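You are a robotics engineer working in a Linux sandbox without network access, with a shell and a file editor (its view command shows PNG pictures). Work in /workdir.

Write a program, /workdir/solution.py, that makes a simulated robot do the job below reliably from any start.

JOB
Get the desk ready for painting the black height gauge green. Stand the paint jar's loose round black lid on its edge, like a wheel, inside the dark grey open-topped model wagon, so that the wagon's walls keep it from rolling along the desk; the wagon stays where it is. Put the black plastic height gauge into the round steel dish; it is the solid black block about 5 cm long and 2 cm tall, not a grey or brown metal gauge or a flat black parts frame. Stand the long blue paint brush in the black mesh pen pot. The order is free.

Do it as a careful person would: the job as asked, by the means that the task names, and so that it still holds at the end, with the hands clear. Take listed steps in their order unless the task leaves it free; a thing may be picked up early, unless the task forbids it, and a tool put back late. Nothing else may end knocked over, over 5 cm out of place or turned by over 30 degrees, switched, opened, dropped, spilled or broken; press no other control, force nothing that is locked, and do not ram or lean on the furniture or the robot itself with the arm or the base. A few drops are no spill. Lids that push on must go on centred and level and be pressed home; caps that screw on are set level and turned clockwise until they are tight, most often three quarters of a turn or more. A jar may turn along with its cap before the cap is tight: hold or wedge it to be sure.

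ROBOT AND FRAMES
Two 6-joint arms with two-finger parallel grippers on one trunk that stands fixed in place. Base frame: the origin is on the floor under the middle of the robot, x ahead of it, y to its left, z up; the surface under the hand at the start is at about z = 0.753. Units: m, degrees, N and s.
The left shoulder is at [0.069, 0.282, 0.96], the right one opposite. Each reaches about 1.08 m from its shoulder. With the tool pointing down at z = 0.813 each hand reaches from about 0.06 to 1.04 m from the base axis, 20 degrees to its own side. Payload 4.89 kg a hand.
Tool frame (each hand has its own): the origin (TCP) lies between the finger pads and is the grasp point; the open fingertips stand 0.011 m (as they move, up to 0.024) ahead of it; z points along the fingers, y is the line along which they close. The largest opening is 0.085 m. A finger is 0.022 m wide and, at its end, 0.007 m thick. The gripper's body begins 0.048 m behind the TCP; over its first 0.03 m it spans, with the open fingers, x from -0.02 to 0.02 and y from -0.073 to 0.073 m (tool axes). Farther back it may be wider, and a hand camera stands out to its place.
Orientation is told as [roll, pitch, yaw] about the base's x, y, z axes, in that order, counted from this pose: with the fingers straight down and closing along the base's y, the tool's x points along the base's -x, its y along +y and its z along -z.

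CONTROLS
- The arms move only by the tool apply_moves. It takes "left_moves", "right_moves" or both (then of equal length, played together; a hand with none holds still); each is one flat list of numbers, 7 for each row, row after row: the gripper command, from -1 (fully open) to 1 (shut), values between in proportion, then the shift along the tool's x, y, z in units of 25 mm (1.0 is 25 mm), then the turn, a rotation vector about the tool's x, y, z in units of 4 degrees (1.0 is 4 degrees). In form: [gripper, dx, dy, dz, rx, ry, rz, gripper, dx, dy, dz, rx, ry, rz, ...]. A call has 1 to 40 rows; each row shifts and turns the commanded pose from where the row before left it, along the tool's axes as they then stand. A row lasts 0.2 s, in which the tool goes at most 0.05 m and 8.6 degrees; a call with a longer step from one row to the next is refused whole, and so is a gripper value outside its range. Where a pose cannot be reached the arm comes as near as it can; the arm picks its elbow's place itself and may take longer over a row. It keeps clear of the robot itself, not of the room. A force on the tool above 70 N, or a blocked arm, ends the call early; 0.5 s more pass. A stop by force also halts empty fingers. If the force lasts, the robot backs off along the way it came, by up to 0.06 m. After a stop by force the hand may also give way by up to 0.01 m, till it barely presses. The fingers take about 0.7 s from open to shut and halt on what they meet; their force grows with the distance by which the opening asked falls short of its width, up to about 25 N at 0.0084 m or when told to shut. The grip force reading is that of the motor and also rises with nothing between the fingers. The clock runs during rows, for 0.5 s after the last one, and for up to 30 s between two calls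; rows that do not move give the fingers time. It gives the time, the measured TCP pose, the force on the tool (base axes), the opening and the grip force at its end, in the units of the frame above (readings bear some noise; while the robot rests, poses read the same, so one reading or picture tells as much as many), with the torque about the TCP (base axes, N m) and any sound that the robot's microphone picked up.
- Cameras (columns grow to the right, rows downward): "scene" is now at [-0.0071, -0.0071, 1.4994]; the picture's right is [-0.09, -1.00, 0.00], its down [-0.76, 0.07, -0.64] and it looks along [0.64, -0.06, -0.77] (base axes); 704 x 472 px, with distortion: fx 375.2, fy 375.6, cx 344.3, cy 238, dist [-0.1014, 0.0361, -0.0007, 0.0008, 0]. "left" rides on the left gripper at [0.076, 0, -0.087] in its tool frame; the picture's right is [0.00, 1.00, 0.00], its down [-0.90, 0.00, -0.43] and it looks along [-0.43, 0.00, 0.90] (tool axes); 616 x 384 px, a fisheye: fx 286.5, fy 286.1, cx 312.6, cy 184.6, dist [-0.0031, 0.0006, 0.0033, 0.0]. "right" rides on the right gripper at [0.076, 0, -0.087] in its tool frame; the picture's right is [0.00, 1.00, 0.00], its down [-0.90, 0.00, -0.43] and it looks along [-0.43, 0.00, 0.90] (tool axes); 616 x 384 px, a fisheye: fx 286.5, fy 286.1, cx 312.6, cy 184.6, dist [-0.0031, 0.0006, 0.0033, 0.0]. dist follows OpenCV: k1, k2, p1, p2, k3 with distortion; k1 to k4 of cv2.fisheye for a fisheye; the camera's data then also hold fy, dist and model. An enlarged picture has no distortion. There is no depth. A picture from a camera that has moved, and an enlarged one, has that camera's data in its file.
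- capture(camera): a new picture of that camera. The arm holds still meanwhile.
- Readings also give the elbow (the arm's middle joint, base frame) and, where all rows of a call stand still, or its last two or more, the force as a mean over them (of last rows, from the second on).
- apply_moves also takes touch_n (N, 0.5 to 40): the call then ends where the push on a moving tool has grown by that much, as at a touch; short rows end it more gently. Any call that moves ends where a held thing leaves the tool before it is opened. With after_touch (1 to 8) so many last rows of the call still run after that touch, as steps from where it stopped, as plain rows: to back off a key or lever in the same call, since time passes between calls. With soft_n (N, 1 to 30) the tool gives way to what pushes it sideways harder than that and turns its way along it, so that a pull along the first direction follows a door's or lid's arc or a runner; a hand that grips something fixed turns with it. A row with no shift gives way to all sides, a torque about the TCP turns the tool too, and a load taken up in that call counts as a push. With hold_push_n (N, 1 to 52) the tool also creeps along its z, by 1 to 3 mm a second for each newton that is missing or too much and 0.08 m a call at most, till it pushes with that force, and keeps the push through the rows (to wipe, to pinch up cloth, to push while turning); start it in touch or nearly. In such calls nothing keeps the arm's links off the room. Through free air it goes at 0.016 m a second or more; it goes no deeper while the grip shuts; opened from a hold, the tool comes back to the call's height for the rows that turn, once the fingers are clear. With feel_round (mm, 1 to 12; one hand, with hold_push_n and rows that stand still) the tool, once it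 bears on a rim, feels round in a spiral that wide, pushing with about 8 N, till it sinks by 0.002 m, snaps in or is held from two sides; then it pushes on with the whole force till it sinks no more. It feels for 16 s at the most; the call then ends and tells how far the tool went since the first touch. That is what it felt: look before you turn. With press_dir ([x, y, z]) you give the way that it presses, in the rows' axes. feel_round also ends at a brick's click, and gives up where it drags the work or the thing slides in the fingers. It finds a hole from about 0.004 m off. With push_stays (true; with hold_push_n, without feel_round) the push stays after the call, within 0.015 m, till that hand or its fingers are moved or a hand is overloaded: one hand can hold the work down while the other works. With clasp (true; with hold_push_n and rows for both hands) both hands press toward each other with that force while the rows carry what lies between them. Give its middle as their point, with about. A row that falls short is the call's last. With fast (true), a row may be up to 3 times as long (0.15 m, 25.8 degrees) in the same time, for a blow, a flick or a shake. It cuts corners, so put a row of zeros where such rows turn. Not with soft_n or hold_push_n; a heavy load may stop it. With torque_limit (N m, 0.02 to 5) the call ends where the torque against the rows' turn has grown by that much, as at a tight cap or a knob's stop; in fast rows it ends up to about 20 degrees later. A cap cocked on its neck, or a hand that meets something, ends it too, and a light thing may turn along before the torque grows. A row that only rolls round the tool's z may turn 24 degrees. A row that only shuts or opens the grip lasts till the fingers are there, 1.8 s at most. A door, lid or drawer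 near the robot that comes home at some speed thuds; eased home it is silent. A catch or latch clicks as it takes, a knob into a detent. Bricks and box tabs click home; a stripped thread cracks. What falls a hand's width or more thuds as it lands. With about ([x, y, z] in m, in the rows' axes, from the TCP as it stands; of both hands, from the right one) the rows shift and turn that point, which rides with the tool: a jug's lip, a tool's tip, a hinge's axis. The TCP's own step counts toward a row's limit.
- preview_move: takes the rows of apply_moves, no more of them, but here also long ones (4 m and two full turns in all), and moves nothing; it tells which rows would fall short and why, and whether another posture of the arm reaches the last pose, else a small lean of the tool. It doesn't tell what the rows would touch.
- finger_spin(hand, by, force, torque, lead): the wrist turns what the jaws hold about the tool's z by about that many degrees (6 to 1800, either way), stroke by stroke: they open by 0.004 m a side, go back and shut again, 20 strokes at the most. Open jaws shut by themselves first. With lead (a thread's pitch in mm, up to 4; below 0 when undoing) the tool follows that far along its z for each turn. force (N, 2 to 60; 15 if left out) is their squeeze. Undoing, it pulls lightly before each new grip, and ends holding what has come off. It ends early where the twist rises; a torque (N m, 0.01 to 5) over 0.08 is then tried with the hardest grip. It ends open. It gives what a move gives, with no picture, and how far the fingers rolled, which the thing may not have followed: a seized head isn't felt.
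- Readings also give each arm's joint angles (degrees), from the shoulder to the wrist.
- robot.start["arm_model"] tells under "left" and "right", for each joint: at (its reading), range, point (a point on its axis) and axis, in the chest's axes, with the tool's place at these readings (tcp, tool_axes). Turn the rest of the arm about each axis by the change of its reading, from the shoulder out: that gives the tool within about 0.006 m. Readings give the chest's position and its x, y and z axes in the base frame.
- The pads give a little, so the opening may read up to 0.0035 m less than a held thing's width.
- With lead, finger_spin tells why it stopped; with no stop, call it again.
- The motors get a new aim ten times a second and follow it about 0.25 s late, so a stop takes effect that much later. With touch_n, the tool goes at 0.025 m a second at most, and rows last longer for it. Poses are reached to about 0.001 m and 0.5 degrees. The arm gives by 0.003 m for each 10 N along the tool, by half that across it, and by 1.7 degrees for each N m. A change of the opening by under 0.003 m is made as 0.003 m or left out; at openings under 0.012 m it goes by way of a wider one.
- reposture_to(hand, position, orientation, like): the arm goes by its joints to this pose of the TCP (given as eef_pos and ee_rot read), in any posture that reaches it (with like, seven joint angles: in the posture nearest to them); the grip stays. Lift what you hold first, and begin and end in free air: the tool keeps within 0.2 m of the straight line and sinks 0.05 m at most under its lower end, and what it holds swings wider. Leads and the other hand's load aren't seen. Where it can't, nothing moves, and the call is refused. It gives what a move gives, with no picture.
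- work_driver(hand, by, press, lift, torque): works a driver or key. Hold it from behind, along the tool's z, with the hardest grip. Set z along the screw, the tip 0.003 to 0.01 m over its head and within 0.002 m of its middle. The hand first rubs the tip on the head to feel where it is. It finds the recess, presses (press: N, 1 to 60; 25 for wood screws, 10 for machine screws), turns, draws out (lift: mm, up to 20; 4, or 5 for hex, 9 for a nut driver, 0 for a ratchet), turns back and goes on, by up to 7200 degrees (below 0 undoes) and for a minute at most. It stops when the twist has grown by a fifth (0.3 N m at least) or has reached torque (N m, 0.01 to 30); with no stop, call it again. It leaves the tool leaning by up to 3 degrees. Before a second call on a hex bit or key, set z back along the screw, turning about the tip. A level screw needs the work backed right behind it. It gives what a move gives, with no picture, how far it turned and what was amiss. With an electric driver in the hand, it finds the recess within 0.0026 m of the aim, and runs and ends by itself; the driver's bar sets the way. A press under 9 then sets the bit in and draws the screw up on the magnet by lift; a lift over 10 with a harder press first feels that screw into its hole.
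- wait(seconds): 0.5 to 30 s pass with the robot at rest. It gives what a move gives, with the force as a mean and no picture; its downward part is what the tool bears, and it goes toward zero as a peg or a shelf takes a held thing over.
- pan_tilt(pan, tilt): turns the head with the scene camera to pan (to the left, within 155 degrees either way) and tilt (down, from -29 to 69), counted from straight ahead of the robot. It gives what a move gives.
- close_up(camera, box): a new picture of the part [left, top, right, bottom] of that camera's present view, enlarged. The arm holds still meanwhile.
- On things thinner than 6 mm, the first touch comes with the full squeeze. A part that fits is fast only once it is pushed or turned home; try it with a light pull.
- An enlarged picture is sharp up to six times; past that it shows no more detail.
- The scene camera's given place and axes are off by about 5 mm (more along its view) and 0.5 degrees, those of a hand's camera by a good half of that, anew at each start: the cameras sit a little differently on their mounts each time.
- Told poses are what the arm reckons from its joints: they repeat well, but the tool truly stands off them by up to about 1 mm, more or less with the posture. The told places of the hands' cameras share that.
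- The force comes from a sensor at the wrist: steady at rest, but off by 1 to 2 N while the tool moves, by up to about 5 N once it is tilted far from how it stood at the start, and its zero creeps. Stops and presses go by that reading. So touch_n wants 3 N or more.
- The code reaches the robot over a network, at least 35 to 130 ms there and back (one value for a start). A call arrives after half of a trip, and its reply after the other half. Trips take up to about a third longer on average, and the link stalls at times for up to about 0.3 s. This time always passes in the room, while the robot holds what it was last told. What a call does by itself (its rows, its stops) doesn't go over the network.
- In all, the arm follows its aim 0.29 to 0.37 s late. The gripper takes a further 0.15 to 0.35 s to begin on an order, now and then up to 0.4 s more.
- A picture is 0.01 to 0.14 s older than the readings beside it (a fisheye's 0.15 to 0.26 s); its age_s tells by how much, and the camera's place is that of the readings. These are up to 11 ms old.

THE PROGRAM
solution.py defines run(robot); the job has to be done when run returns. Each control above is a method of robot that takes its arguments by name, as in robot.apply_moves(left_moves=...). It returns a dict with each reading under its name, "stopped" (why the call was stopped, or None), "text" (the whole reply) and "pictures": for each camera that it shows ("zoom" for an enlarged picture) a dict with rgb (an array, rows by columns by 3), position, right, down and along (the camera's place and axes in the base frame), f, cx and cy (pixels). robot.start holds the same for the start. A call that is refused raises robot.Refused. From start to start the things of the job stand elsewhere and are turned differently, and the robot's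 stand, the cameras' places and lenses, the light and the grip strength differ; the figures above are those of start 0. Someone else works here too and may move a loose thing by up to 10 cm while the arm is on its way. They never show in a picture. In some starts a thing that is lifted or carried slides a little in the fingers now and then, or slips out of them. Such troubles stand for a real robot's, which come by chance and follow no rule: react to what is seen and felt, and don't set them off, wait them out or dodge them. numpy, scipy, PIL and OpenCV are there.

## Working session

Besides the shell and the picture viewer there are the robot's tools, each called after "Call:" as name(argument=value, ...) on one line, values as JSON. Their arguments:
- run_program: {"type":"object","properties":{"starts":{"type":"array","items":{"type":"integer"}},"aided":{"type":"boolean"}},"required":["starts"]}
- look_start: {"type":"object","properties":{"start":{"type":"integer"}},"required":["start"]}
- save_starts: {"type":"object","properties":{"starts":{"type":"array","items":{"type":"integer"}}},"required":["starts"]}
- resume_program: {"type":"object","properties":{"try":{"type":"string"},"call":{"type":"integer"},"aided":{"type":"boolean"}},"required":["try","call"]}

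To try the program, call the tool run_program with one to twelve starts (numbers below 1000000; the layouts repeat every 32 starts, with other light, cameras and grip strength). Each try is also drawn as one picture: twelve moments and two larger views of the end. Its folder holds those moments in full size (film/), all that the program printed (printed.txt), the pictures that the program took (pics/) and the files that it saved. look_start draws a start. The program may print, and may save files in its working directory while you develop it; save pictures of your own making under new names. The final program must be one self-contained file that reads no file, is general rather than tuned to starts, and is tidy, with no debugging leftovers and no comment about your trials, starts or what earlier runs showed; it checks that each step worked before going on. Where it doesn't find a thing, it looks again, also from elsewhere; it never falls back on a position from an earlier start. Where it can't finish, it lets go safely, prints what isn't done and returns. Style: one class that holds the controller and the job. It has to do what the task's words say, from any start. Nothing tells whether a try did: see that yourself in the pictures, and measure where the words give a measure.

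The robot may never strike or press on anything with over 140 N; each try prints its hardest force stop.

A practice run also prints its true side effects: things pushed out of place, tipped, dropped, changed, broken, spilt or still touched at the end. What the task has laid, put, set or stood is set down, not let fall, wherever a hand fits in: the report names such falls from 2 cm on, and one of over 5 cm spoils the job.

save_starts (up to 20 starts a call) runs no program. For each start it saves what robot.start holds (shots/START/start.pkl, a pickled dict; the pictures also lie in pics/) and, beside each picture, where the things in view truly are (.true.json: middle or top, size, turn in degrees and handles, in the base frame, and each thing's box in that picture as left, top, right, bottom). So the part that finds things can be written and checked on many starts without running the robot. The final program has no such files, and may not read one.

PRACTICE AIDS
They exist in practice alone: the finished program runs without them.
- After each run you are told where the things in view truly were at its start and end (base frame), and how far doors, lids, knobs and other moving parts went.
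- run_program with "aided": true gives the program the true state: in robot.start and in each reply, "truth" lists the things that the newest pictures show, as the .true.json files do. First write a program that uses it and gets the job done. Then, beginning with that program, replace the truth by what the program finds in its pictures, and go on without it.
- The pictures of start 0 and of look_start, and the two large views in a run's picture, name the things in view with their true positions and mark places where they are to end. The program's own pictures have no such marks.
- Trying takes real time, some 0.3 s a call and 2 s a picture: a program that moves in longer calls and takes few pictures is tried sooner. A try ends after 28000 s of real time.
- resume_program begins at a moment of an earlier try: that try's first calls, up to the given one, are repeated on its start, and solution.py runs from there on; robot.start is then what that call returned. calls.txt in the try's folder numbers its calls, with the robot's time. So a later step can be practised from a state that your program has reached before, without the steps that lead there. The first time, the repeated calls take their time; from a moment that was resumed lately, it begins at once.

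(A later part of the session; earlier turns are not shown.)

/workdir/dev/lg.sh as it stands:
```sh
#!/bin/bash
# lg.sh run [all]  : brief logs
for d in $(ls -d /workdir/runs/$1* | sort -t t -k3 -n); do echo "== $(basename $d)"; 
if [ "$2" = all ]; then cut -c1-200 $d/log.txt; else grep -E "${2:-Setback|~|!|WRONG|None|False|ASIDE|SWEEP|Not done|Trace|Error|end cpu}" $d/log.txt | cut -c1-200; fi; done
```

Call:
run_program(starts=[416,417,418,419,420,421,422,423,424,425])

```text
start 416: the program ran to its end; ended at 235 s after 187 calls; force stops 0; side effects: none; picture: runs/033_start416/film.png
truly, at the start (base frame, m): green paint lid middle [0.382, 0.0, 0.755], turned -90.0 degrees; open wagon floor top [0.597, 0.081, 0.765], turned -3.0 degrees; black height gauge middle [0.72, -0.07, 0.763], turned 57.0 degrees; dish top [0.504, -0.324, 0.764], turned -31.0 degrees; art brush middle [0.475, 0.19, 0.755], turned -165.0 degrees; pen pot middle [0.517, 0.343, 0.799], turned -153.0 degrees; tweezers middle [0.703, 0.234, 0.757], turned -58.0 degrees; tweezers leg middle [0.705, 0.239, 0.757], turned to -0.0 degrees (shut 0.0, open 5.0); sprue offcut middle [0.502, -0.309, 0.765], turned -11.0 degrees; green paint jar middle [0.402, -0.089, 0.77], turned -147.0 degrees; steel parts dish middle [0.504, -0.324, 0.771], turned -31.0 degrees; cross screwdriver middle [0.82, 0.41, 0.765], turned -4.0 degrees; sprue offcut middle [0.505, -0.339, 0.765], turned 4.0 degrees; small screwdriver middle [0.74, 0.555, 0.754], turned 28.0 degrees; pencil middle [0.86, 0.375, 0.754], turned 1.0 degrees; open wagon middle [0.597, 0.081, 0.767], turned -3.0 degrees
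truly, at the end (base frame, m): green paint lid middle [0.6, 0.081, 0.781], turned -3.0 degrees; open wagon floor top [0.597, 0.081, 0.765], turned -3.0 degrees; black height gauge middle [0.476, -0.322, 0.774], turned 90.0 degrees; dish top [0.504, -0.324, 0.764], turned -31.0 degrees; art brush middle [0.522, 0.314, 0.847], turned -81.0 degrees; pen pot middle [0.517, 0.343, 0.799], turned -153.0 degrees; sprue offcut middle [0.505, -0.339, 0.765], turned 4.0 degrees
truly, parts that move: tweezers leg turns from 0 (shut) to 5 (open) degrees: -0 at the start, -0 to -0 on the way, -0 at the end; speed knob turns from 0 (shut) to 270 (open) degrees: 0 at the start, 0 to 0 on the way, 0 at the end; keyboard forward arrow key slides from 0 (shut) to 4 (open) mm: -0 at the start, -0 to -0 on the way, -0 at the end; ink pad lid turns from 0 (shut) to 178 (open) degrees: 178 at the start, 178 to 178 on the way, 178 at the end
Setback: the gauge is not where the head saw it.
The lid stands in the wagon, the gauge lies in the dish and the brush stands in the pot.

start 417: the program ran to its end; ended at 262 s after 193 calls; force stops 0; side effects: none; picture: runs/033_start417/film.png
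truly, at the start (base frame, m): green paint lid middle [0.382, 0.0, 0.755], turned -90.0 degrees; open wagon floor top [0.552, 0.168, 0.765], turned -1.0 degrees; black height gauge middle [0.822, -0.244, 0.763], turned -67.0 degrees; dish top [0.548, -0.388, 0.764], turned 46.0 degrees; art brush middle [0.44, 0.25, 0.755], turned 0.0 degrees; pen pot middle [0.448, 0.32, 0.799], turned -23.0 degrees; desk lamp head middle [0.966, 0.179, 1.17], turned to -0.0 degrees (shut -25.0, open 50.0); open wagon middle [0.552, 0.168, 0.767], turned -1.0 degrees; steel parts dish middle [0.548, -0.388, 0.771], turned 46.0 degrees; tweezers middle [0.703, 0.234, 0.757], turned -58.0 degrees; tweezers leg middle [0.705, 0.239, 0.757], turned to -0.0 degrees (shut 0.0, open 5.0)
truly, at the end (base frame, m): green paint lid middle [0.558, 0.167, 0.781], turned 5.0 degrees; open wagon floor top [0.552, 0.168, 0.765], turned -1.0 degrees; black height gauge middle [0.548, -0.355, 0.774], turned -1.0 degrees; dish top [0.548, -0.388, 0.764], turned 46.0 degrees; art brush middle [0.452, 0.291, 0.846], turned -82.0 degrees; pen pot middle [0.448, 0.32, 0.799], turned -23.0 degrees
truly, parts that move: desk lamp head turns from -25 (shut) to 50 (open) degrees: -0 at the start, -0 to -0 on the way, -0 at the end; tweezers leg turns from 0 (shut) to 5 (open) degrees: -0 at the start, -0 to -0 on the way, -0 at the end; keyboard second alt key slides from 0 (shut) to 4 (open) mm: -0 at the start, -0 to -0 on the way, -0 at the end; keyboard forward arrow key slides from 0 (shut) to 4 (open) mm: -0 at the start, -0 to -0 on the way, -0 at the end; keyboard down arrow key slides from 0 (shut) to 4 (open) mm: -0 at the start, -0 to -0 on the way, -0 at the end; keyboard back arrow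 key slides from 0 (shut) to 4 (open) mm: -0 at the start, -0 to -0 on the way, -0 at the end; keyboard second ctrl key slides from 0 (shut) to 4 (open) mm: -0 at the start, -0 to -0 on the way, -0 at the end; keyboard up arrow key slides from 0 (shut) to 4 (open) mm: -0 at the start, -0 to -0 on the way, -0 at the end
Setback: the brush lies too tight to be gripped near its bristles.
Setback: the left hand stopped: stopped in row 23 (left hand): the held thing left the tool; the commanded pose is now the measured one.
The lid stands in the wagon, the gauge lies in the dish and the brush stands in the pot.

start 418: the program ran to its end; ended at 212 s after 155 calls; force stops 0; side effects: none; picture: runs/033_start418/film.png
truly, at the start (base frame, m): green paint lid middle [0.382, 0.0, 0.755], turned -90.0 degrees; open wagon floor top [0.483, 0.132, 0.765], turned -180.0 degrees; black height gauge middle [0.801, -0.231, 0.763], turned 116.0 degrees; dish top [0.504, -0.298, 0.764], turned -14.0 degrees; art brush middle [0.51, 0.446, 0.755], turned 8.0 degrees; pen pot middle [0.472, 0.253, 0.799], turned 9.0 degrees; sprue offcut middle [0.497, -0.284, 0.765], turned 6.0 degrees; steel parts dish middle [0.504, -0.298, 0.771], turned -14.0 degrees; sprue offcut middle [0.509, -0.312, 0.765], turned 21.0 degrees; green paint jar middle [0.438, -0.094, 0.77], turned -59.0 degrees; desk lamp head middle [0.966, 0.179, 1.17], turned to -0.0 degrees (shut -25.0, open 50.0); tweezers middle [0.703, 0.234, 0.757], turned -58.0 degrees; cross screwdriver middle [0.82, 0.41, 0.765], turned -4.0 degrees; tweezers leg middle [0.705, 0.239, 0.757], turned to -0.0 degrees (shut 0.0, open 5.0); small screwdriver middle [0.74, 0.555, 0.754], turned 28.0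 degrees
truly, at the end (base frame, m): green paint lid middle [0.483, 0.133, 0.781], turned 1.0 degrees; open wagon floor top [0.483, 0.132, 0.765], turned -180.0 degrees; black height gauge middle [0.527, -0.286, 0.774], turned 120.0 degrees; dish top [0.504, -0.298, 0.764], turned -14.0 degrees; art brush middle [0.477, 0.223, 0.847], turned -84.0 degrees; pen pot middle [0.472, 0.253, 0.799], turned 9.0 degrees
truly, parts that move: desk lamp head turns from -25 (shut) to 50 (open) degrees: -0 at the start, -0 to -0 on the way, -0 at the end; tweezers leg turns from 0 (shut) to 5 (open) degrees: -0 at the start, -0 to -0 on the way, -0 at the end; keyboard down arrow key slides from 0 (shut) to 4 (open) mm: -0 at the start, -0 to -0 on the way, -0 at the end; keyboard forward arrow key slides from 0 (shut) to 4 (open) mm: -0 at the start, -0 to -0 on the way, -0 at the end; keyboard back arrow key slides from 0 (shut) to 4 (open) mm: -0 at the start, -0 to -0 on the way, -0 at the end; keyboard second ctrl key slides from 0 (shut) to 4 (open) mm: -0 at the start, -0 to -0 on the way, -0 at the end; keyboard up arrow key slides from 0 (shut) to 4 (open) mm: -0 at the start, -0 to -0 on the way, -0 at the end; keyboard menu key slides from 0 (shut) to 4 (open) mm: -0 at the start, -0 to -0 on the way, -0 at the end
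The lid stands in the wagon, the gauge lies in the dish and the brush stands in the pot.

start 419: the program ran to its end; ended at 207 s after 156 calls; force stops 0; side effects: none; picture: runs/033_start419/film.png
truly, at the start (base frame, m): green paint lid middle [0.382, 0.0, 0.755], turned -90.0 degrees; open wagon floor top [0.497, 0.074, 0.765], turned 23.0 degrees; black height gauge middle [0.662, -0.202, 0.763], turned 107.0 degrees; dish top [0.485, -0.323, 0.764], turned -55.0 degrees; art brush middle [0.441, 0.188, 0.755], turned -25.0 degrees; pen pot middle [0.599, 0.448, 0.799], turned -29.0 degrees; green paint jar middle [0.555, -0.136, 0.77], turned 136.0 degrees; steel parts dish middle [0.485, -0.323, 0.771], turned -55.0 degrees; sprue offcut middle [0.48, -0.337, 0.765], turned -20.0 degrees; tweezers middle [0.703, 0.234, 0.757], turned -58.0 degrees; tweezers leg middle [0.705, 0.239, 0.757], turned to -0.0 degrees (shut 0.0, open 5.0); open wagon middle [0.497, 0.074, 0.767], turned 23.0 degrees; studded height gauge middle [0.766, -0.016, 0.759], turned -82.0 degrees; zip bag middle [0.813, -0.102, 0.754], its own corners [[0.786, -0.079, 0.753], [0.794, -0.131, 0.754], [0.839, -0.124, 0.754], [0.832, -0.073, 0.753]], 100% lying open; scratched height gauge middle [0.745, 0.019, 0.759], turned 180.0 degrees
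truly, at the end (base frame, m): green paint lid middle [0.497, 0.073, 0.781], turned 23.0 degrees; open wagon floor top [0.497, 0.074, 0.765], turned 23.0 degrees; black height gauge middle [0.457, -0.315, 0.774], turned 75.0 degrees; dish top [0.485, -0.323, 0.764], turned -55.0 degrees; art brush middle [0.602, 0.418, 0.847], turned -78.0 degrees; pen pot middle [0.599, 0.448, 0.799], turned -29.0 degrees; sprue offcut middle [0.48, -0.337, 0.765], turned -20.0 degrees; steel parts dish middle [0.485, -0.323, 0.771], turned -55.0 degrees
truly, parts that move: tweezers leg turns from 0 (shut) to 5 (open) degrees: -0 at the start, -0 to -0 on the way, -0 at the end; keyboard down arrow key slides from 0 (shut) to 4 (open) mm: -0 at the start, -0 to -0 on the way, -0 at the end; keyboard back arrow key slides from 0 (shut) to 4 (open) mm: -0 at the start, -0 to -0 on the way, -0 at the end; keyboard forward arrow key slides from 0 (shut) to 4 (open) mm: -0 at the start, -0 to -0 on the way, -0 at the end; keyboard second ctrl key slides from 0 (shut) to 4 (open) mm: -0 at the start, -0 to -0 on the way, -0 at the end; speed knob turns from 0 (shut) to 270 (open) degrees: 0 at the start, 0 to 0 on the way, 0 at the end; desk lamp head turns from -25 (shut) to 50 (open) degrees: -0 at the start, -0 to -0 on the way, -0 at the end; ink pad lid turns from 0 (shut) to 178 (open) degrees: 178 at the start, 178 to 178 on the way, 178 at the end
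The lid stands in the wagon, the gauge lies in the dish and the brush stands in the pot.

start 420: the program ran to its end; ended at 255 s after 229 calls; force stops 0; side effects: none; picture: runs/033_start420/film.png
truly, at the start (base frame, m): green paint lid middle [0.332, -0.05, 0.755], turned -90.0 degrees; open wagon floor top [0.462, -0.093, 0.765], turned -60.0 degrees; black height gauge middle [0.615, -0.205, 0.763], turned 61.0 degrees; dish top [0.503, -0.529, 0.764], turned -14.0 degrees; art brush middle [0.354, 0.354, 0.755], turned -72.0 degrees; pen pot middle [0.562, 0.433, 0.799], turned -13.0 degrees; desk lamp head middle [0.916, 0.129, 1.17], turned to -0.0 degrees (shut -25.0, open 50.0); open wagon middle [0.462, -0.093, 0.767], turned -60.0 degrees; steel parts dish middle [0.503, -0.529, 0.771], turned -14.0 degrees; model shunter middle [0.66, -0.585, 0.794], turned -90.0 degrees; zip bag middle [0.763, -0.152, 0.754], its own corners [[0.736, -0.129, 0.753], [0.744, -0.181, 0.754], [0.789, -0.174, 0.754], [0.782, -0.123, 0.753]], 100% lying open; leaflet bag middle [0.781, -0.169, 0.753], its own corners [[0.742, -0.127, 0.753], [0.737, -0.205, 0.753], [0.821, -0.21, 0.753], [0.826, -0.133, 0.753]], 100% lying open; tweezers middle [0.653, 0.184, 0.757], turned -58.0 degrees; tweezers leg middle [0.655, 0.189, 0.757], turned to -0.0 degrees (shut 0.0, open 5.0); green paint jar middle [0.564, -0.03, 0.77], turned 126.0 degrees; studded height gauge middle [0.716, -0.066, 0.759], turned -82.0 degrees
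truly, at the end (base frame, m): green paint lid middle [0.463, -0.093, 0.781], turned 122.0 degrees; open wagon floor top [0.462, -0.093, 0.765], turned -60.0 degrees; black height gauge middle [0.528, -0.509, 0.774], turned 121.0 degrees; dish top [0.503, -0.529, 0.764], turned -14.0 degrees; art brush middle [0.571, 0.405, 0.846], turned -73.0 degrees; pen pot middle [0.562, 0.433, 0.799], turned -13.0 degrees
truly, parts that move: desk lamp head turns from -25 (shut) to 50 (open) degrees: -0 at the start, -0 to -0 on the way, -0 at the end; tweezers leg turns from 0 (shut) to 5 (open) degrees: -0 at the start, -0 to -0 on the way, -0 at the end; keyboard forward arrow key slides from 0 (shut) to 4 (open) mm: -0 at the start, -0 to -0 on the way, -0 at the end; keyboard down arrow key slides from 0 (shut) to 4 (open) mm: -0 at the start, -0 to -0 on the way, -0 at the end; keyboard back arrow key slides from 0 (shut) to 4 (open) mm: -0 at the start, -0 to -0 on the way, -0 at the end; speed knob turns from 0 (shut) to 270 (open) degrees: 0 at the start, 0 to 0 on the way, 0 at the end; direction slider slides from 0 (shut) to 18 (open) mm: 18 at the start, 18 to 18 on the way, 18 at the end; throttle power key slides from 0 (shut) to 2 (open) mm: -0 at the start, -0 to -0 on the way, -0 at the end
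Setback: the gauge is not where the head saw it.
The lid stands in the wagon, the gauge lies in the dish and the brush stands in the pot.

start 421: the program ran to its end; ended at 223 s after 158 calls; force stops 0; side effects: none; picture: runs/033_start421/film.png
truly, at the start (base frame, m): green paint lid middle [0.382, 0.0, 0.755], turned -90.0 degrees; open wagon floor top [0.451, 0.251, 0.765], turned 40.0 degrees; black height gauge middle [0.772, -0.2, 0.763], turned 101.0 degrees; dish top [0.502, -0.324, 0.764], turned 132.0 degrees; art brush middle [0.434, 0.357, 0.755], turned -22.0 degrees; pen pot middle [0.582, 0.272, 0.799], turned -95.0 degrees; sprue offcut middle [0.506, -0.31, 0.765], turned 167.0 degrees; steel parts dish middle [0.502, -0.324, 0.771], turned 132.0 degrees; sprue offcut middle [0.5, -0.34, 0.765], turned 152.0 degrees; tweezers middle [0.703, 0.234, 0.757], turned -58.0 degrees; tweezers leg middle [0.705, 0.239, 0.757], turned to -0.0 degrees (shut 0.0, open 5.0); cross screwdriver middle [0.82, 0.41, 0.765], turned -4.0 degrees; small screwdriver middle [0.74, 0.555, 0.754], turned 28.0 degrees; open wagon middle [0.451, 0.251, 0.767], turned 40.0 degrees; rubber stamp middle [0.585, 0.64, 0.788], turned -90.0 degrees; zip bag middle [0.813, -0.102, 0.754], its own corners [[0.786, -0.079, 0.753], [0.794, -0.131, 0.754], [0.839, -0.124, 0.754], [0.832, -0.073, 0.753]], 100% lying open
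truly, at the end (base frame, m): green paint lid middle [0.45, 0.25, 0.781], turned 41.0 degrees; open wagon floor top [0.451, 0.251, 0.765], turned 40.0 degrees; black height gauge middle [0.474, -0.318, 0.774], turned 75.0 degrees; dish top [0.502, -0.324, 0.764], turned 132.0 degrees; art brush middle [0.579, 0.242, 0.846], turned -95.0 degrees; pen pot middle [0.582, 0.272, 0.799], turned -95.0 degrees; sprue offcut middle [0.5, -0.34, 0.765], turned 152.0 degrees
truly, parts that move: tweezers leg turns from 0 (shut) to 5 (open) degrees: -0 at the start, -0 to -0 on the way, -0 at the end; keyboard down arrow key slides from 0 (shut) to 4 (open) mm: -0 at the start, -0 to -0 on the way, -0 at the end; keyboard forward arrow key slides from 0 (shut) to 4 (open) mm: -0 at the start, -0 to -0 on the way, -0 at the end; keyboard back arrow key slides from 0 (shut) to 4 (open) mm: -0 at the start, -0 to -0 on the way, -0 at the end; keyboard second ctrl key slides from 0 (shut) to 4 (open) mm: -0 at the start, -0 to -0 on the way, -0 at the end; keyboard menu key slides from 0 (shut) to 4 (open) mm: -0 at the start, -0 to -0 on the way, -0 at the end; keyboard fn key slides from 0 (shut) to 4 (open) mm: -0 at the start, -0 to -0 on the way, -0 at the end; keyboard up arrow key slides from 0 (shut) to 4 (open) mm: -0 at the start, -0 to -0 on the way, -0 at the end
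The lid stands in the wagon, the gauge lies in the dish and the brush stands in the pot.

start 422: the program ran to its end; ended at 220 s after 152 calls; force stops 0; side effects: none; picture: runs/033_start422/film.png
truly, at the start (base frame, m): green paint lid middle [0.382, 0.0, 0.755], turned -90.0 degrees; open wagon floor top [0.554, 0.02, 0.765], turned 83.0 degrees; black height gauge middle [0.686, -0.135, 0.763], turned 149.0 degrees; dish top [0.455, -0.469, 0.764], turned 95.0 degrees; art brush middle [0.439, 0.121, 0.755], turned -4.0 degrees; pen pot middle [0.54, 0.461, 0.799], turned -139.0 degrees; desk lamp head middle [0.966, 0.179, 1.17], turned to -0.0 degrees (shut -25.0, open 50.0); tweezers middle [0.703, 0.234, 0.757], turned -58.0 degrees; tweezers leg middle [0.705, 0.239, 0.757], turned to -0.0 degrees (shut 0.0, open 5.0); sprue offcut middle [0.466, -0.46, 0.765], turned 130.0 degrees; steel parts dish middle [0.455, -0.469, 0.771], turned 95.0 degrees; sprue offcut middle [0.444, -0.48, 0.765], turned 115.0 degrees; model shunter middle [0.71, -0.535, 0.794], turned -90.0 degrees; open wagon middle [0.554, 0.02, 0.767], turned 83.0 degrees; green paint jar middle [0.46, 0.045, 0.77], turned -134.0 degrees; zip bag middle [0.813, -0.102, 0.754], its own corners [[0.786, -0.079, 0.753], [0.794, -0.131, 0.754], [0.839, -0.124, 0.754], [0.832, -0.073, 0.753]], 100% lying open
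truly, at the end (base frame, m): green paint lid middle [0.556, 0.021, 0.781], turned 82.0 degrees; open wagon floor top [0.554, 0.02, 0.765], turned 83.0 degrees; black height gauge middle [0.436, -0.451, 0.774], turned -135.0 degrees; dish top [0.455, -0.469, 0.764], turned 95.0 degrees; art brush middle [0.547, 0.432, 0.847], turned -71.0 degrees; pen pot middle [0.54, 0.461, 0.799], turned -139.0 degrees; sprue offcut middle [0.466, -0.46, 0.765], turned 130.0 degrees; sprue offcut middle [0.444, -0.48, 0.765], turned 115.0 degrees; steel parts dish middle [0.455, -0.469, 0.771], turned 95.0 degrees
truly, parts that move: desk lamp head turns from -25 (shut) to 50 (open) degrees: -0 at the start, -0 to -0 on the way, -0 at the end; tweezers leg turns from 0 (shut) to 5 (open) degrees: -0 at the start, -0 to -0 on the way, -0 at the end; keyboard forward arrow key slides from 0 (shut) to 4 (open) mm: -0 at the start, -0 to -0 on the way, -0 at the end; keyboard down arrow key slides from 0 (shut) to 4 (open) mm: -0 at the start, -0 to -0 on the way, -0 at the end; keyboard fn key slides from 0 (shut) to 4 (open) mm: -0 at the start, -0 to -0 on the way, -0 at the end; keyboard menu key slides from 0 (shut) to 4 (open) mm: -0 at the start, -0 to -0 on the way, -0 at the end; speed knob turns from 0 (shut) to 270 (open) degrees: 0 at the start, 0 to 0 on the way, 0 at the end; direction slider slides from 0 (shut) to 18 (open) mm: 18 at the start, 18 to 18 on the way, 18 at the end
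The lid stands in the wagon, the gauge lies in the dish and the brush stands in the pot.

start 423: the program ran to its end; ended at 447 s after 425 calls; force stops 0; side effects: none; picture: runs/033_start423/film.png
truly, at the start (base frame, m): green paint lid middle [0.432, 0.05, 0.755], turned -90.0 degrees; open wagon floor top [0.613, 0.12, 0.765], turned -172.0 degrees; black height gauge middle [0.774, -0.186, 0.763], turned 34.0 degrees; dish top [0.499, -0.392, 0.764], turned -55.0 degrees; art brush middle [0.512, 0.13, 0.755], turned -86.0 degrees; pen pot middle [0.625, 0.413, 0.799], turned -25.0 degrees; green paint jar middle [0.468, -0.143, 0.77], turned -43.0 degrees; tweezers middle [0.753, 0.284, 0.757], turned -58.0 degrees; open wagon middle [0.613, 0.12, 0.767], turned -172.0 degrees; tweezers leg middle [0.755, 0.289, 0.757], turned to -0.0 degrees (shut 0.0, open 5.0); sprue offcut middle [0.503, -0.377, 0.765], turned -35.0 degrees; steel parts dish middle [0.499, -0.392, 0.771], turned -55.0 degrees; sprue offcut middle [0.494, -0.406, 0.765], turned -20.0 degrees
truly, at the end (base frame, m): green paint lid middle [0.611, 0.12, 0.781], turned 8.0 degrees; open wagon floor top [0.613, 0.12, 0.765], turned -172.0 degrees; black height gauge middle [0.471, -0.375, 0.774], turned 60.0 degrees; dish top [0.499, -0.392, 0.764], turned -55.0 degrees; art brush middle [0.63, 0.358, 0.866], turned -84.0 degrees; pen pot middle [0.625, 0.413, 0.799], turned -25.0 degrees; sprue offcut middle [0.494, -0.406, 0.765], turned -20.0 degrees; sprue offcut middle [0.503, -0.377, 0.765], turned -35.0 degrees; steel parts dish middle [0.499, -0.392, 0.771], turned -55.0 degrees
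truly, parts that move: tweezers leg turns from 0 (shut) to 5 (open) degrees: -0 at the start, -0 to -0 on the way, -0 at the end; keyboard second ctrl key slides from 0 (shut) to 4 (open) mm: -0 at the start, -0 to -0 on the way, -0 at the end; keyboard back arrow key slides from 0 (shut) to 4 (open) mm: -0 at the start, -0 to -0 on the way, -0 at the end; keyboard menu key slides from 0 (shut) to 4 (open) mm: -0 at the start, -0 to -0 on the way, -0 at the end; keyboard down arrow key slides from 0 (shut) to 4 (open) mm: -0 at the start, -0 to -0 on the way, -0 at the end; keyboard fn key slides from 0 (shut) to 4 (open) mm: -0 at the start, -0 to -0 on the way, -0 at the end; keyboard forward arrow key slides from 0 (shut) to 4 (open) mm: -0 at the start, -0 to -0 on the way, -0 at the end; keyboard second alt key slides from 0 (shut) to 4 (open) mm: -0 at the start, -0 to -0 on the way, -0 at the end
Setback: the left hand stopped: stopped in row 7 (left hand): the held thing left the tool; the commanded pose is now the measured one.
Setback: the left hand stopped: stopped in row 6 (left hand): the held thing left the tool; the commanded pose is now the measured one.
Setback: the brush is not where the head saw it.
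Setback: the brush is not where the head saw it.
Setback: the brush is not where the head saw it.
Setback: the brush is not where the head saw it.
Setback: the brush is not where the head saw it.
Setback: the brush is not where the head saw it.
Setback: the brush is not where the head saw it.
Setback: the brush is not where the head saw it.
Setback: the brush is not where the head saw it.
Setback: the brush is not where the head saw it.
Not done: the brush is not in the pot.

start 424: the program ran to its end; ended at 227 s after 176 calls; force stops 0; side effects: none; picture: runs/033_start424/film.png
truly, at the start (base frame, m): green paint lid middle [0.382, 0.05, 0.755], turned -90.0 degrees; open wagon floor top [0.42, 0.223, 0.765], turned -115.0 degrees; black height gauge middle [0.691, -0.075, 0.763], turned -22.0 degrees; dish top [0.578, -0.475, 0.764], turned 63.0 degrees; art brush middle [0.439, 0.448, 0.755], turned -17.0 degrees; pen pot middle [0.593, 0.469, 0.799], turned -1.0 degrees; tweezers middle [0.703, 0.284, 0.757], turned -58.0 degrees; tweezers leg middle [0.705, 0.289, 0.757], turned to -0.0 degrees (shut 0.0, open 5.0); green paint jar middle [0.466, -0.183, 0.77], turned 71.0 degrees; open wagon middle [0.42, 0.223, 0.767], turned -115.0 degrees; cross screwdriver middle [0.82, 0.46, 0.765], turned -4.0 degrees; small screwdriver middle [0.74, 0.605, 0.754], turned 28.0 degrees; rubber stamp middle [0.585, 0.69, 0.788], turned -90.0 degrees; desk lamp head middle [0.966, 0.229, 1.17], turned to -0.0 degrees (shut -25.0, open 50.0)
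truly, at the end (base frame, m): green paint lid middle [0.42, 0.224, 0.781], turned 66.0 degrees; open wagon floor top [0.42, 0.223, 0.765], turned -115.0 degrees; black height gauge middle [0.588, -0.505, 0.774], turned 14.0 degrees; dish top [0.578, -0.475, 0.764], turned 63.0 degrees; art brush middle [0.594, 0.439, 0.847], turned -78.0 degrees; pen pot middle [0.593, 0.469, 0.799], turned -1.0 degrees
truly, parts that move: tweezers leg turns from 0 (shut) to 5 (open) degrees: -0 at the start, -0 to -0 on the way, -0 at the end; desk lamp head turns from -25 (shut) to 50 (open) degrees: -0 at the start, -0 to -0 on the way, -0 at the end; keyboard second alt key slides from 0 (shut) to 4 (open) mm: -0 at the start, -0 to -0 on the way, -0 at the end; direction slider slides from 0 (shut) to 18 (open) mm: 18 at the start, 18 to 18 on the way, 18 at the end; speed knob turns from 0 (shut) to 270 (open) degrees: 0 at the start, 0 to 0 on the way, 0 at the end; throttle power key slides from 0 (shut) to 2 (open) mm: -0 at the start, -0 to -0 on the way, -0 at the end; model shunter axle turns from 0 (shut) to 360 (open) degrees: 0 at the start, 0 to 0 on the way, 0 at the end; keyboard back arrow key slides from 0 (shut) to 4 (open) mm: -0 at the start, -0 to -0 on the way, -0 at the end
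Setback: the gauge is not where the head saw it.
The lid stands in the wagon, the gauge lies in the dish and the brush stands in the pot.

start 425: the program ran to its end; ended at 466 s after 393 calls; force stops 0; side effects: none; picture: runs/033_start425/film.png
truly, at the start (base frame, m): green paint lid middle [0.382, 0.0, 0.755], turned -90.0 degrees; open wagon floor top [0.489, 0.135, 0.765], turned -56.0 degrees; black height gauge middle [0.741, -0.146, 0.763], turned -27.0 degrees; dish top [0.499, -0.442, 0.764], turned 145.0 degrees; art brush middle [0.444, 0.378, 0.755], turned 4.0 degrees; pen pot middle [0.617, 0.422, 0.799], turned 83.0 degrees; tweezers middle [0.703, 0.234, 0.757], turned -58.0 degrees; tweezers leg middle [0.705, 0.239, 0.757], turned to -0.0 degrees (shut 0.0, open 5.0); open wagon middle [0.489, 0.135, 0.767], turned -56.0 degrees; green paint jar middle [0.602, -0.091, 0.77], turned 60.0 degrees; rubber stamp middle [0.585, 0.64, 0.788], turned -90.0 degrees; small screwdriver middle [0.74, 0.555, 0.754], turned 28.0 degrees; cross screwdriver middle [0.82, 0.41, 0.765], turned -4.0 degrees
truly, at the end (base frame, m): green paint lid middle [0.489, 0.137, 0.781], turned -50.0 degrees; open wagon floor top [0.489, 0.135, 0.765], turned -56.0 degrees; black height gauge middle [0.532, -0.438, 0.774], turned -75.0 degrees; dish top [0.499, -0.442, 0.764], turned 145.0 degrees; art brush middle [0.625, 0.37, 0.867], turned -81.0 degrees; pen pot middle [0.617, 0.422, 0.799], turned 83.0 degrees; sprue offcut middle [0.494, -0.427, 0.765], turned -179.0 degrees; sprue offcut middle [0.5, -0.458, 0.765], turned 165.0 degrees; steel parts dish middle [0.499, -0.442, 0.771], turned 145.0 degrees
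truly, parts that move: tweezers leg turns from 0 (shut) to 5 (open) degrees: -0 at the start, -0 to -0 on the way, -0 at the end; keyboard fn key slides from 0 (shut) to 4 (open) mm: -0 at the start, -0 to -0 on the way, -0 at the end; keyboard menu key slides from 0 (shut) to 4 (open) mm: -0 at the start, -0 to -0 on the way, -0 at the end; keyboard second alt key slides from 0 (shut) to 4 (open) mm: -0 at the start, -0 to -0 on the way, -0 at the end; keyboard second ctrl key slides from 0 (shut) to 4 (open) mm: -0 at the start, -0 to -0 on the way, -0 at the end; keyboard back arrow key slides from 0 (shut) to 4 (open) mm: -0 at the start, -0 to -0 on the way, -0 at the end; speed knob turns from 0 (shut) to 270 (open) degrees: 0 at the start, 0 to 0 on the way, 0 at the end; direction slider slides from 0 (shut) to 18 (open) mm: 18 at the start, 18 to 18 on the way, 18 at the end
Setback: the left hand stopped: stopped in row 9 (left hand): the held thing left the tool; the commanded pose is now the measured one.
Setback: the left hand stopped: stopped in row 8 (left hand): the held thing left the tool; the commanded pose is now the measured one.
Setback: the brush is not where the head saw it.
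Setback: the brush is not where the head saw it.
Setback: the brush is not where the head saw it.
Setback: the brush is not where the head saw it.
Setback: the brush is not where the head saw it.
Setback: the brush is not where the head saw it.
Setback: the brush is not where the head saw it.
Setback: the brush is not where the head saw it.
Setback: the brush is not where the head saw it.
Setback: the brush is not where the head saw it.
Not done: the brush is not in the pot.
```

View /workdir/runs/033_start423/film.png

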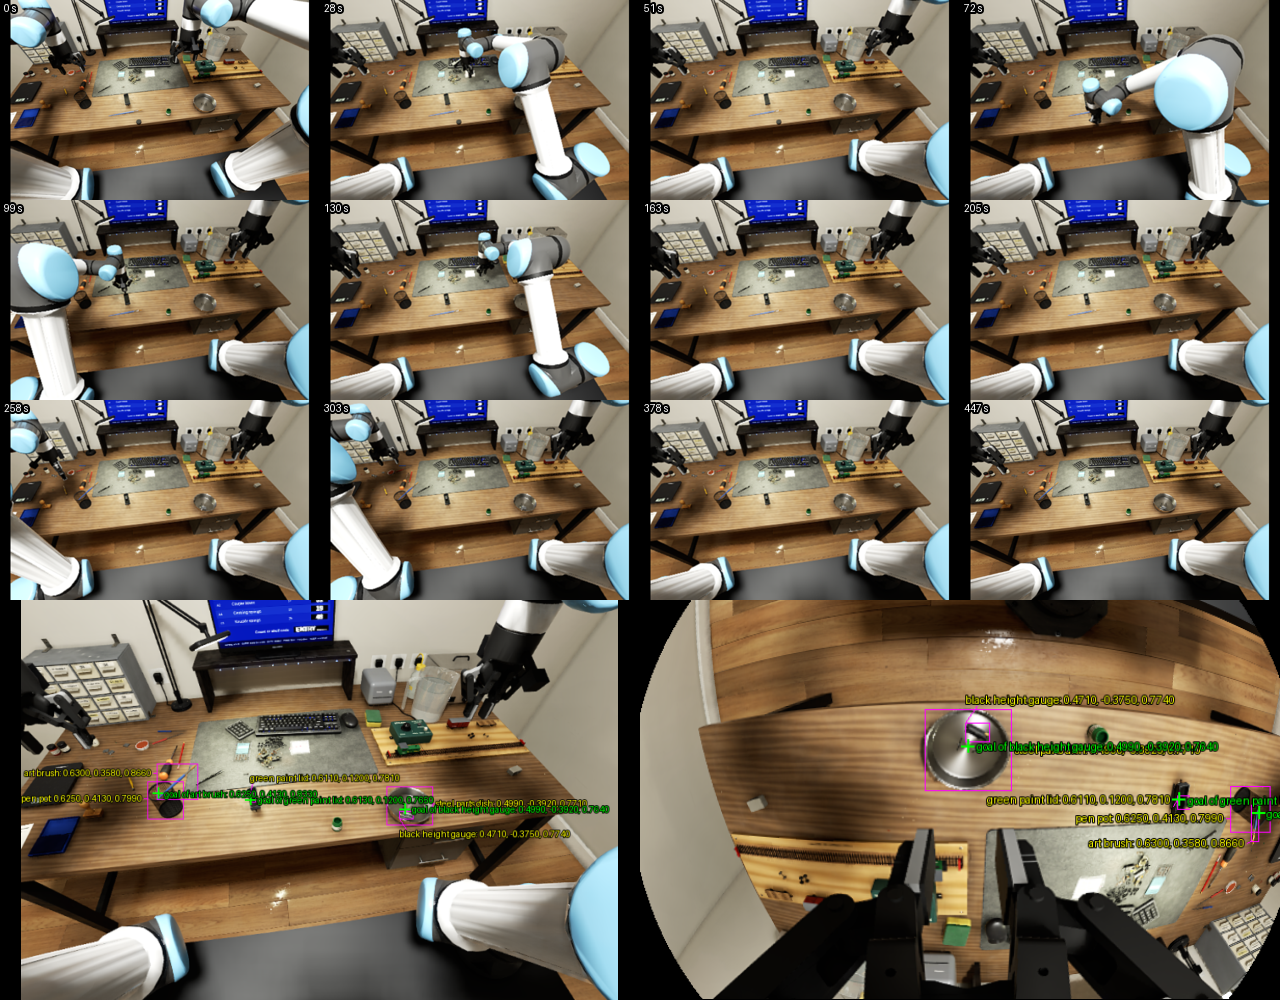

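```bash
cd /workdir; for n in 423 425; do echo == $n; ls runs/033_start$n/pics | wc -l; grep -n -i -B14 -A6 'left the tool' runs/033_start$n/calls.txt | cut -c1-170 | head -70; done; sed -n 110,215p runs/033_start423/calls.txt | cut -c1-120
```

```text
== 423
412
== 425
348
110 118.6 s close_up
111 119.1 s close_up
112 119.7 s close_up
113 120.1 s close_up
114 120.7 s close_up
115 121.1 s close_up
116 121.6 s close_up
117 122.0 s close_up
118 122.4 s close_up
119 122.8 s close_up
120 123.3 s close_up
121 123.7 s close_up
122 124.1 s close_up
123 125.6 s apply_moves
124 125.6 s preview_move
125 129.7 s apply_moves
126 129.7 s close_up
127 130.2 s preview_move
128 131.4 s apply_moves
129 136.6 s apply_moves
130 137.8 s apply_moves
131 139.2 s apply_moves
132 141.3 s apply_moves
133 141.4 s preview_move
134 146.0 s apply_moves
135 146.1 s close_up
136 146.4 s preview_move
137 148.0 s apply_moves
138 150.4 s apply_moves
139 154.5 s apply_moves
140 155.8 s apply_moves
141 158.4 s apply_moves
142 158.4 s preview_move
143 161.5 s apply_moves
144 161.5 s close_up
145 161.8 s close_up
146 162.1 s close_up
147 162.7 s close_up
148 163.0 s close_up
149 163.6 s close_up
150 164.1 s close_up
151 165.7 s apply_moves
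152 165.8 s preview_move
153 169.8 s apply_moves
154 169.8 s close_up
155 170.2 s close_up
156 170.6 s close_up
157 170.9 s preview_move
158 172.1 s apply_moves
159 176.5 s apply_moves
160 177.8 s apply_moves
161 179.2 s apply_moves
162 180.4 s apply_moves
163 182.4 s apply_moves
164 182.5 s preview_move
165 182.6 s preview_move
166 182.7 s preview_move
167 184.6 s apply_moves
168 186.2 s wait
169 187.6 s apply_moves
170 190.2 s apply_moves
171 190.3 s preview_move
172 194.3 s apply_moves
173 194.4 s close_up
174 194.7 s close_up
175 195.3 s close_up
176 195.8 s close_up
177 196.1 s close_up
178 198.0 s apply_moves
179 198.0 s preview_move
180 201.1 s apply_moves
181 201.1 s close_up
182 201.4 s preview_move
183 204.4 s apply_moves
184 204.9 s close_up
185 205.2 s preview_move
186 208.1 s apply_moves
187 208.1 s close_up
188 210.3 s apply_moves
189 210.4 s preview_move
190 214.4 s apply_moves
191 214.5 s close_up
192 214.9 s close_up
193 215.2 s close_up
194 215.5 s preview_move
195 217.2 s apply_moves
196 217.2 s close_up
197 217.6 s close_up
198 218.0 s close_up
199 218.3 s close_up
200 218.6 s preview_move
201 219.8 s apply_moves
202 224.0 s apply_moves
203 225.2 s apply_moves
204 226.6 s apply_moves
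205 227.9 s apply_moves
206 229.9 s apply_moves
207 230.0 s preview_move
208 230.1 s preview_move
209 230.1 s preview_move
210 233.8 s apply_moves
211 233.8 s preview_move
212 237.4 s apply_moves
213 237.5 s preview_move
214 239.0 s apply_moves
215 240.6 s wait
```

```bash
cd /workdir; ls runs/033_start423/pics | tail -30; python3 - <<'E'
import cv2,glob,numpy as np
ims=[]
for n in (423,425):
    fs=sorted(glob.glob(f'runs/033_start{n}/pics/*zoom*.png'))
    for f in fs[-6:]:
        im=cv2.imread(f); s=330/max(im.shape[:2]); im=cv2.resize(im,None,fx=s,fy=s,interpolation=cv2.INTER_AREA)
        im=np.pad(im,((0,332-im.shape[0]),(0,332-im.shape[1]),(0,0))); cv2.putText(im,f.split('/')[-1],(3,14),0,.5,(0,255,255)); ims.append(im)
cv2.imwrite('view/s.png',np.vstack([np.hstack(ims[i:i+4]) for i in range(0,12,4)]))
E
```

```text
432_zoom.json
432_zoom.png
435_zoom.json
435_zoom.png
440_zoom.json
440_zoom.png
441_zoom.json
441_zoom.png
442_zoom.json
442_zoom.png
443_zoom.json
443_zoom.png
444_zoom.json
444_zoom.png
445_zoom.json
445_zoom.png
448_zoom.json
448_zoom.png
451_zoom.json
451_zoom.png
454_zoom.json
454_zoom.png
458_zoom.json
458_zoom.png
459_zoom.json
459_zoom.png
460_zoom.json
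460_zoom.png
463_zoom.json
463_zoom.png
```

View /workdir/view/s.png

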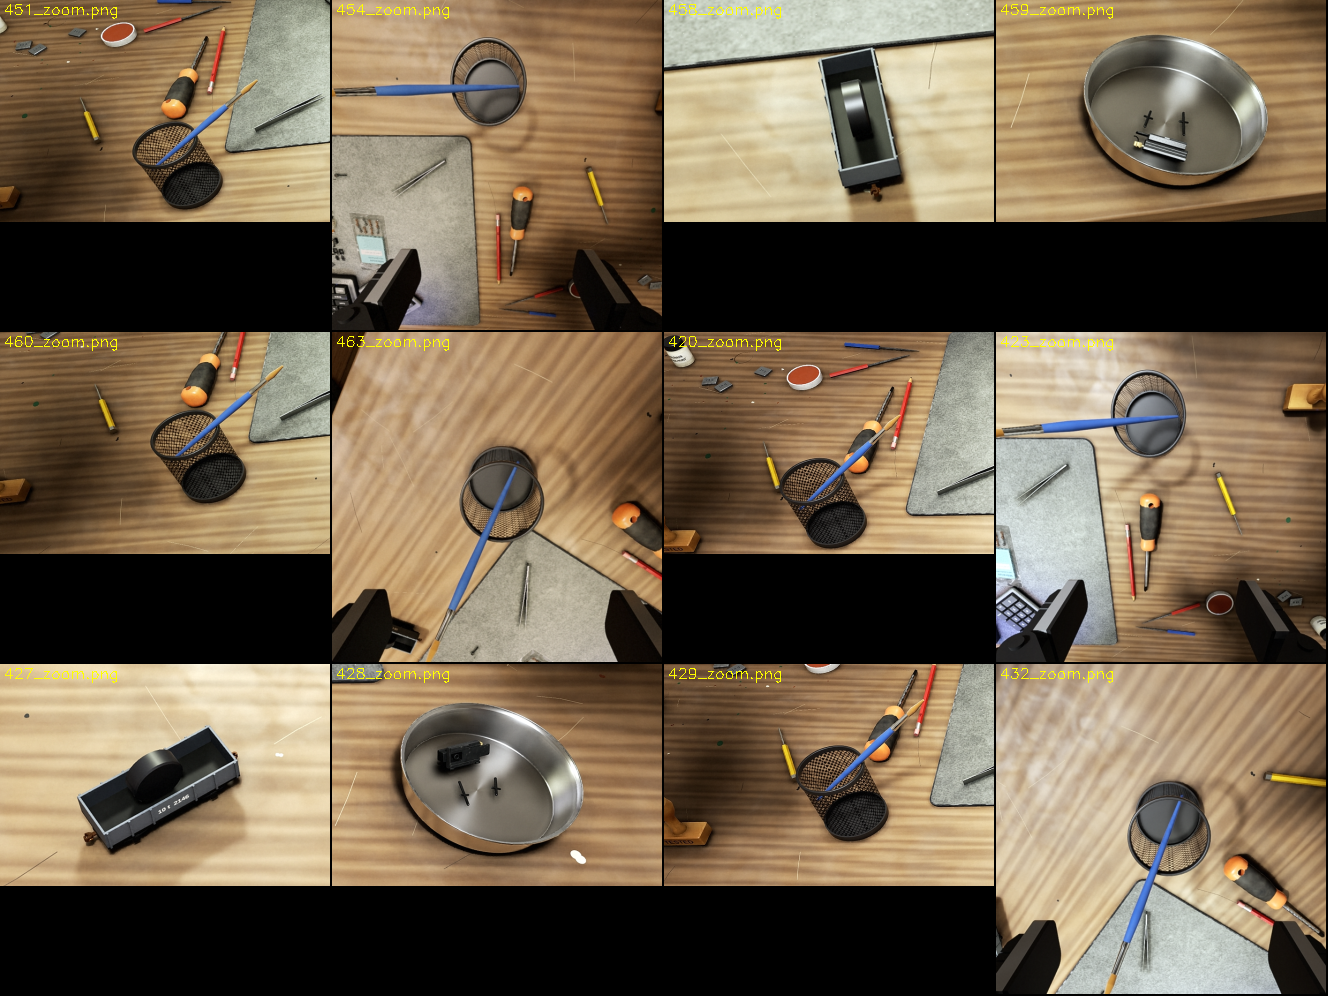

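```bash
cd /workdir; cat dev/x_drop.py; cat dev/b2.sh; cat dev/t_s.py; grep -n "slopes" src/*.py
```

```text
DROPS={'lid':(1,0.7,22),'wheel':(1,0.8,30),'gauge':(1,0.7,40),'brush':(2,0.8,55)}
def extra(j,log,wrapm,T):
    rng=np.random.default_rng(); left={k:v[0] for k,v in DROPS.items()}; clock={}; real=j.play
    def play(hand,poses,**o):
        l=j.load[hand]
        if not l or j.opening[hand]!=0 or j.opening[OTHER[hand]]==0 or len(poses)<2 or 'touch_n' in o and o['touch_n']<4: return real(hand,poses,**o)
        key=(l.name,hand,sum(j.tries.values()))
        if key not in clock: clock[key]=int(rng.integers(6,DROPS[l.name][2]+6)) if left[l.name] and rng.random()<DROPS[l.name][1] else 10**6
        k=clock[key]; clock[key]-=len(poses)
        if k>=len(poses) or k>35: 
            clock[key]=max(clock[key],0); return real(hand,poses,**o)
        left[l.name]-=1; j.tiles.clear()
        ps=(poses+poses[-1:]*3)[:k+3]; rows=j.moves(hand,ps)[hand+'_moves']
        for i in range(k,len(ps)): rows[7*i]=float(1-2*(j.state[hand+'_opening']+0.02)/WIDEST)
        j.state=j.robot.apply_moves(**{hand+'_moves':rows}); j.state=j.robot.wait(seconds=1.0); real(hand,[j.pose(hand)])
        log('DROP',l.name,np.round(poses[k][0],3),'lean %.0f'%np.degrees(np.linalg.norm(yaw_and_lean(poses[k][1])[1])))
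        return 'forced drop'
    j.play=play
#!/bin/bash
/workdir/dev/lg.sh $1 "DROP|PARK|FREE|DRAG|SLOPE|Setback|!|WRONG|ASIDE|SWEEP|Not done|Trace|Error|line [0-9]|~ truth|end cpu" | grep -v -E "see scene (pot|gauge).*WRONG|forced drop|hand stopped: the held" | sed -E 's/Setback: //; s/ [0-9]+s\]/]/; s/stopped in row [0-9]+ \(.{4,5} hand\): //; s/; the comma.*\[\[/ [[/' | cut -c1-150 | awk '{k=$0; gsub(/[-+0-9.]+/,"",k); if ($0 ~ /^==/) delete seen; if (seen[k]++<3) print}'
from lib import *
d='/workdir/runs/'+sys.argv[1]; lo,hi=map(int,sys.argv[2:4]); data=load(d)
es=[e for e in data if lo<=e['call']<=hi and (len(sys.argv)<5 or re.search(sys.argv[4],e['cam']+' '+'>'.join(e['stack'])))]
for e in es: print(e['call'],e['cam'],'>'.join(e['stack'][-4:]))
mont([label(e['pic']['rgb'],'%d %s'%(e['call'],e['cam'])) for e in es[:9]],3,'s.png')
src/b_motion.py:27:        self.slopes = dict.fromkeys(KINDS, 0.0)
src/d_find.py:188:            line = np.outer(along - BRUSH_LENGTH / 2, heading(0.0, self.slopes["brush"]))
src/e_look.py:19:        return KINDS[name].floor + abs(np.sin(self.slopes[name])) * KINDS[name].length / 2
src/e_look.py:25:        half = heading(place[2], self.slopes[name]) * (kind.length - kind.width) / 2
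src/e_look.py:149:            self.slopes[name] = 0.0
src/e_look.py:184:            self.slopes["brush"] = slope
src/e_look.py:196:        _, self.slopes["brush"], place = max(fits)
src/f_job.py:316:        place, slope = self.places["brush"], self.slopes["brush"]
```

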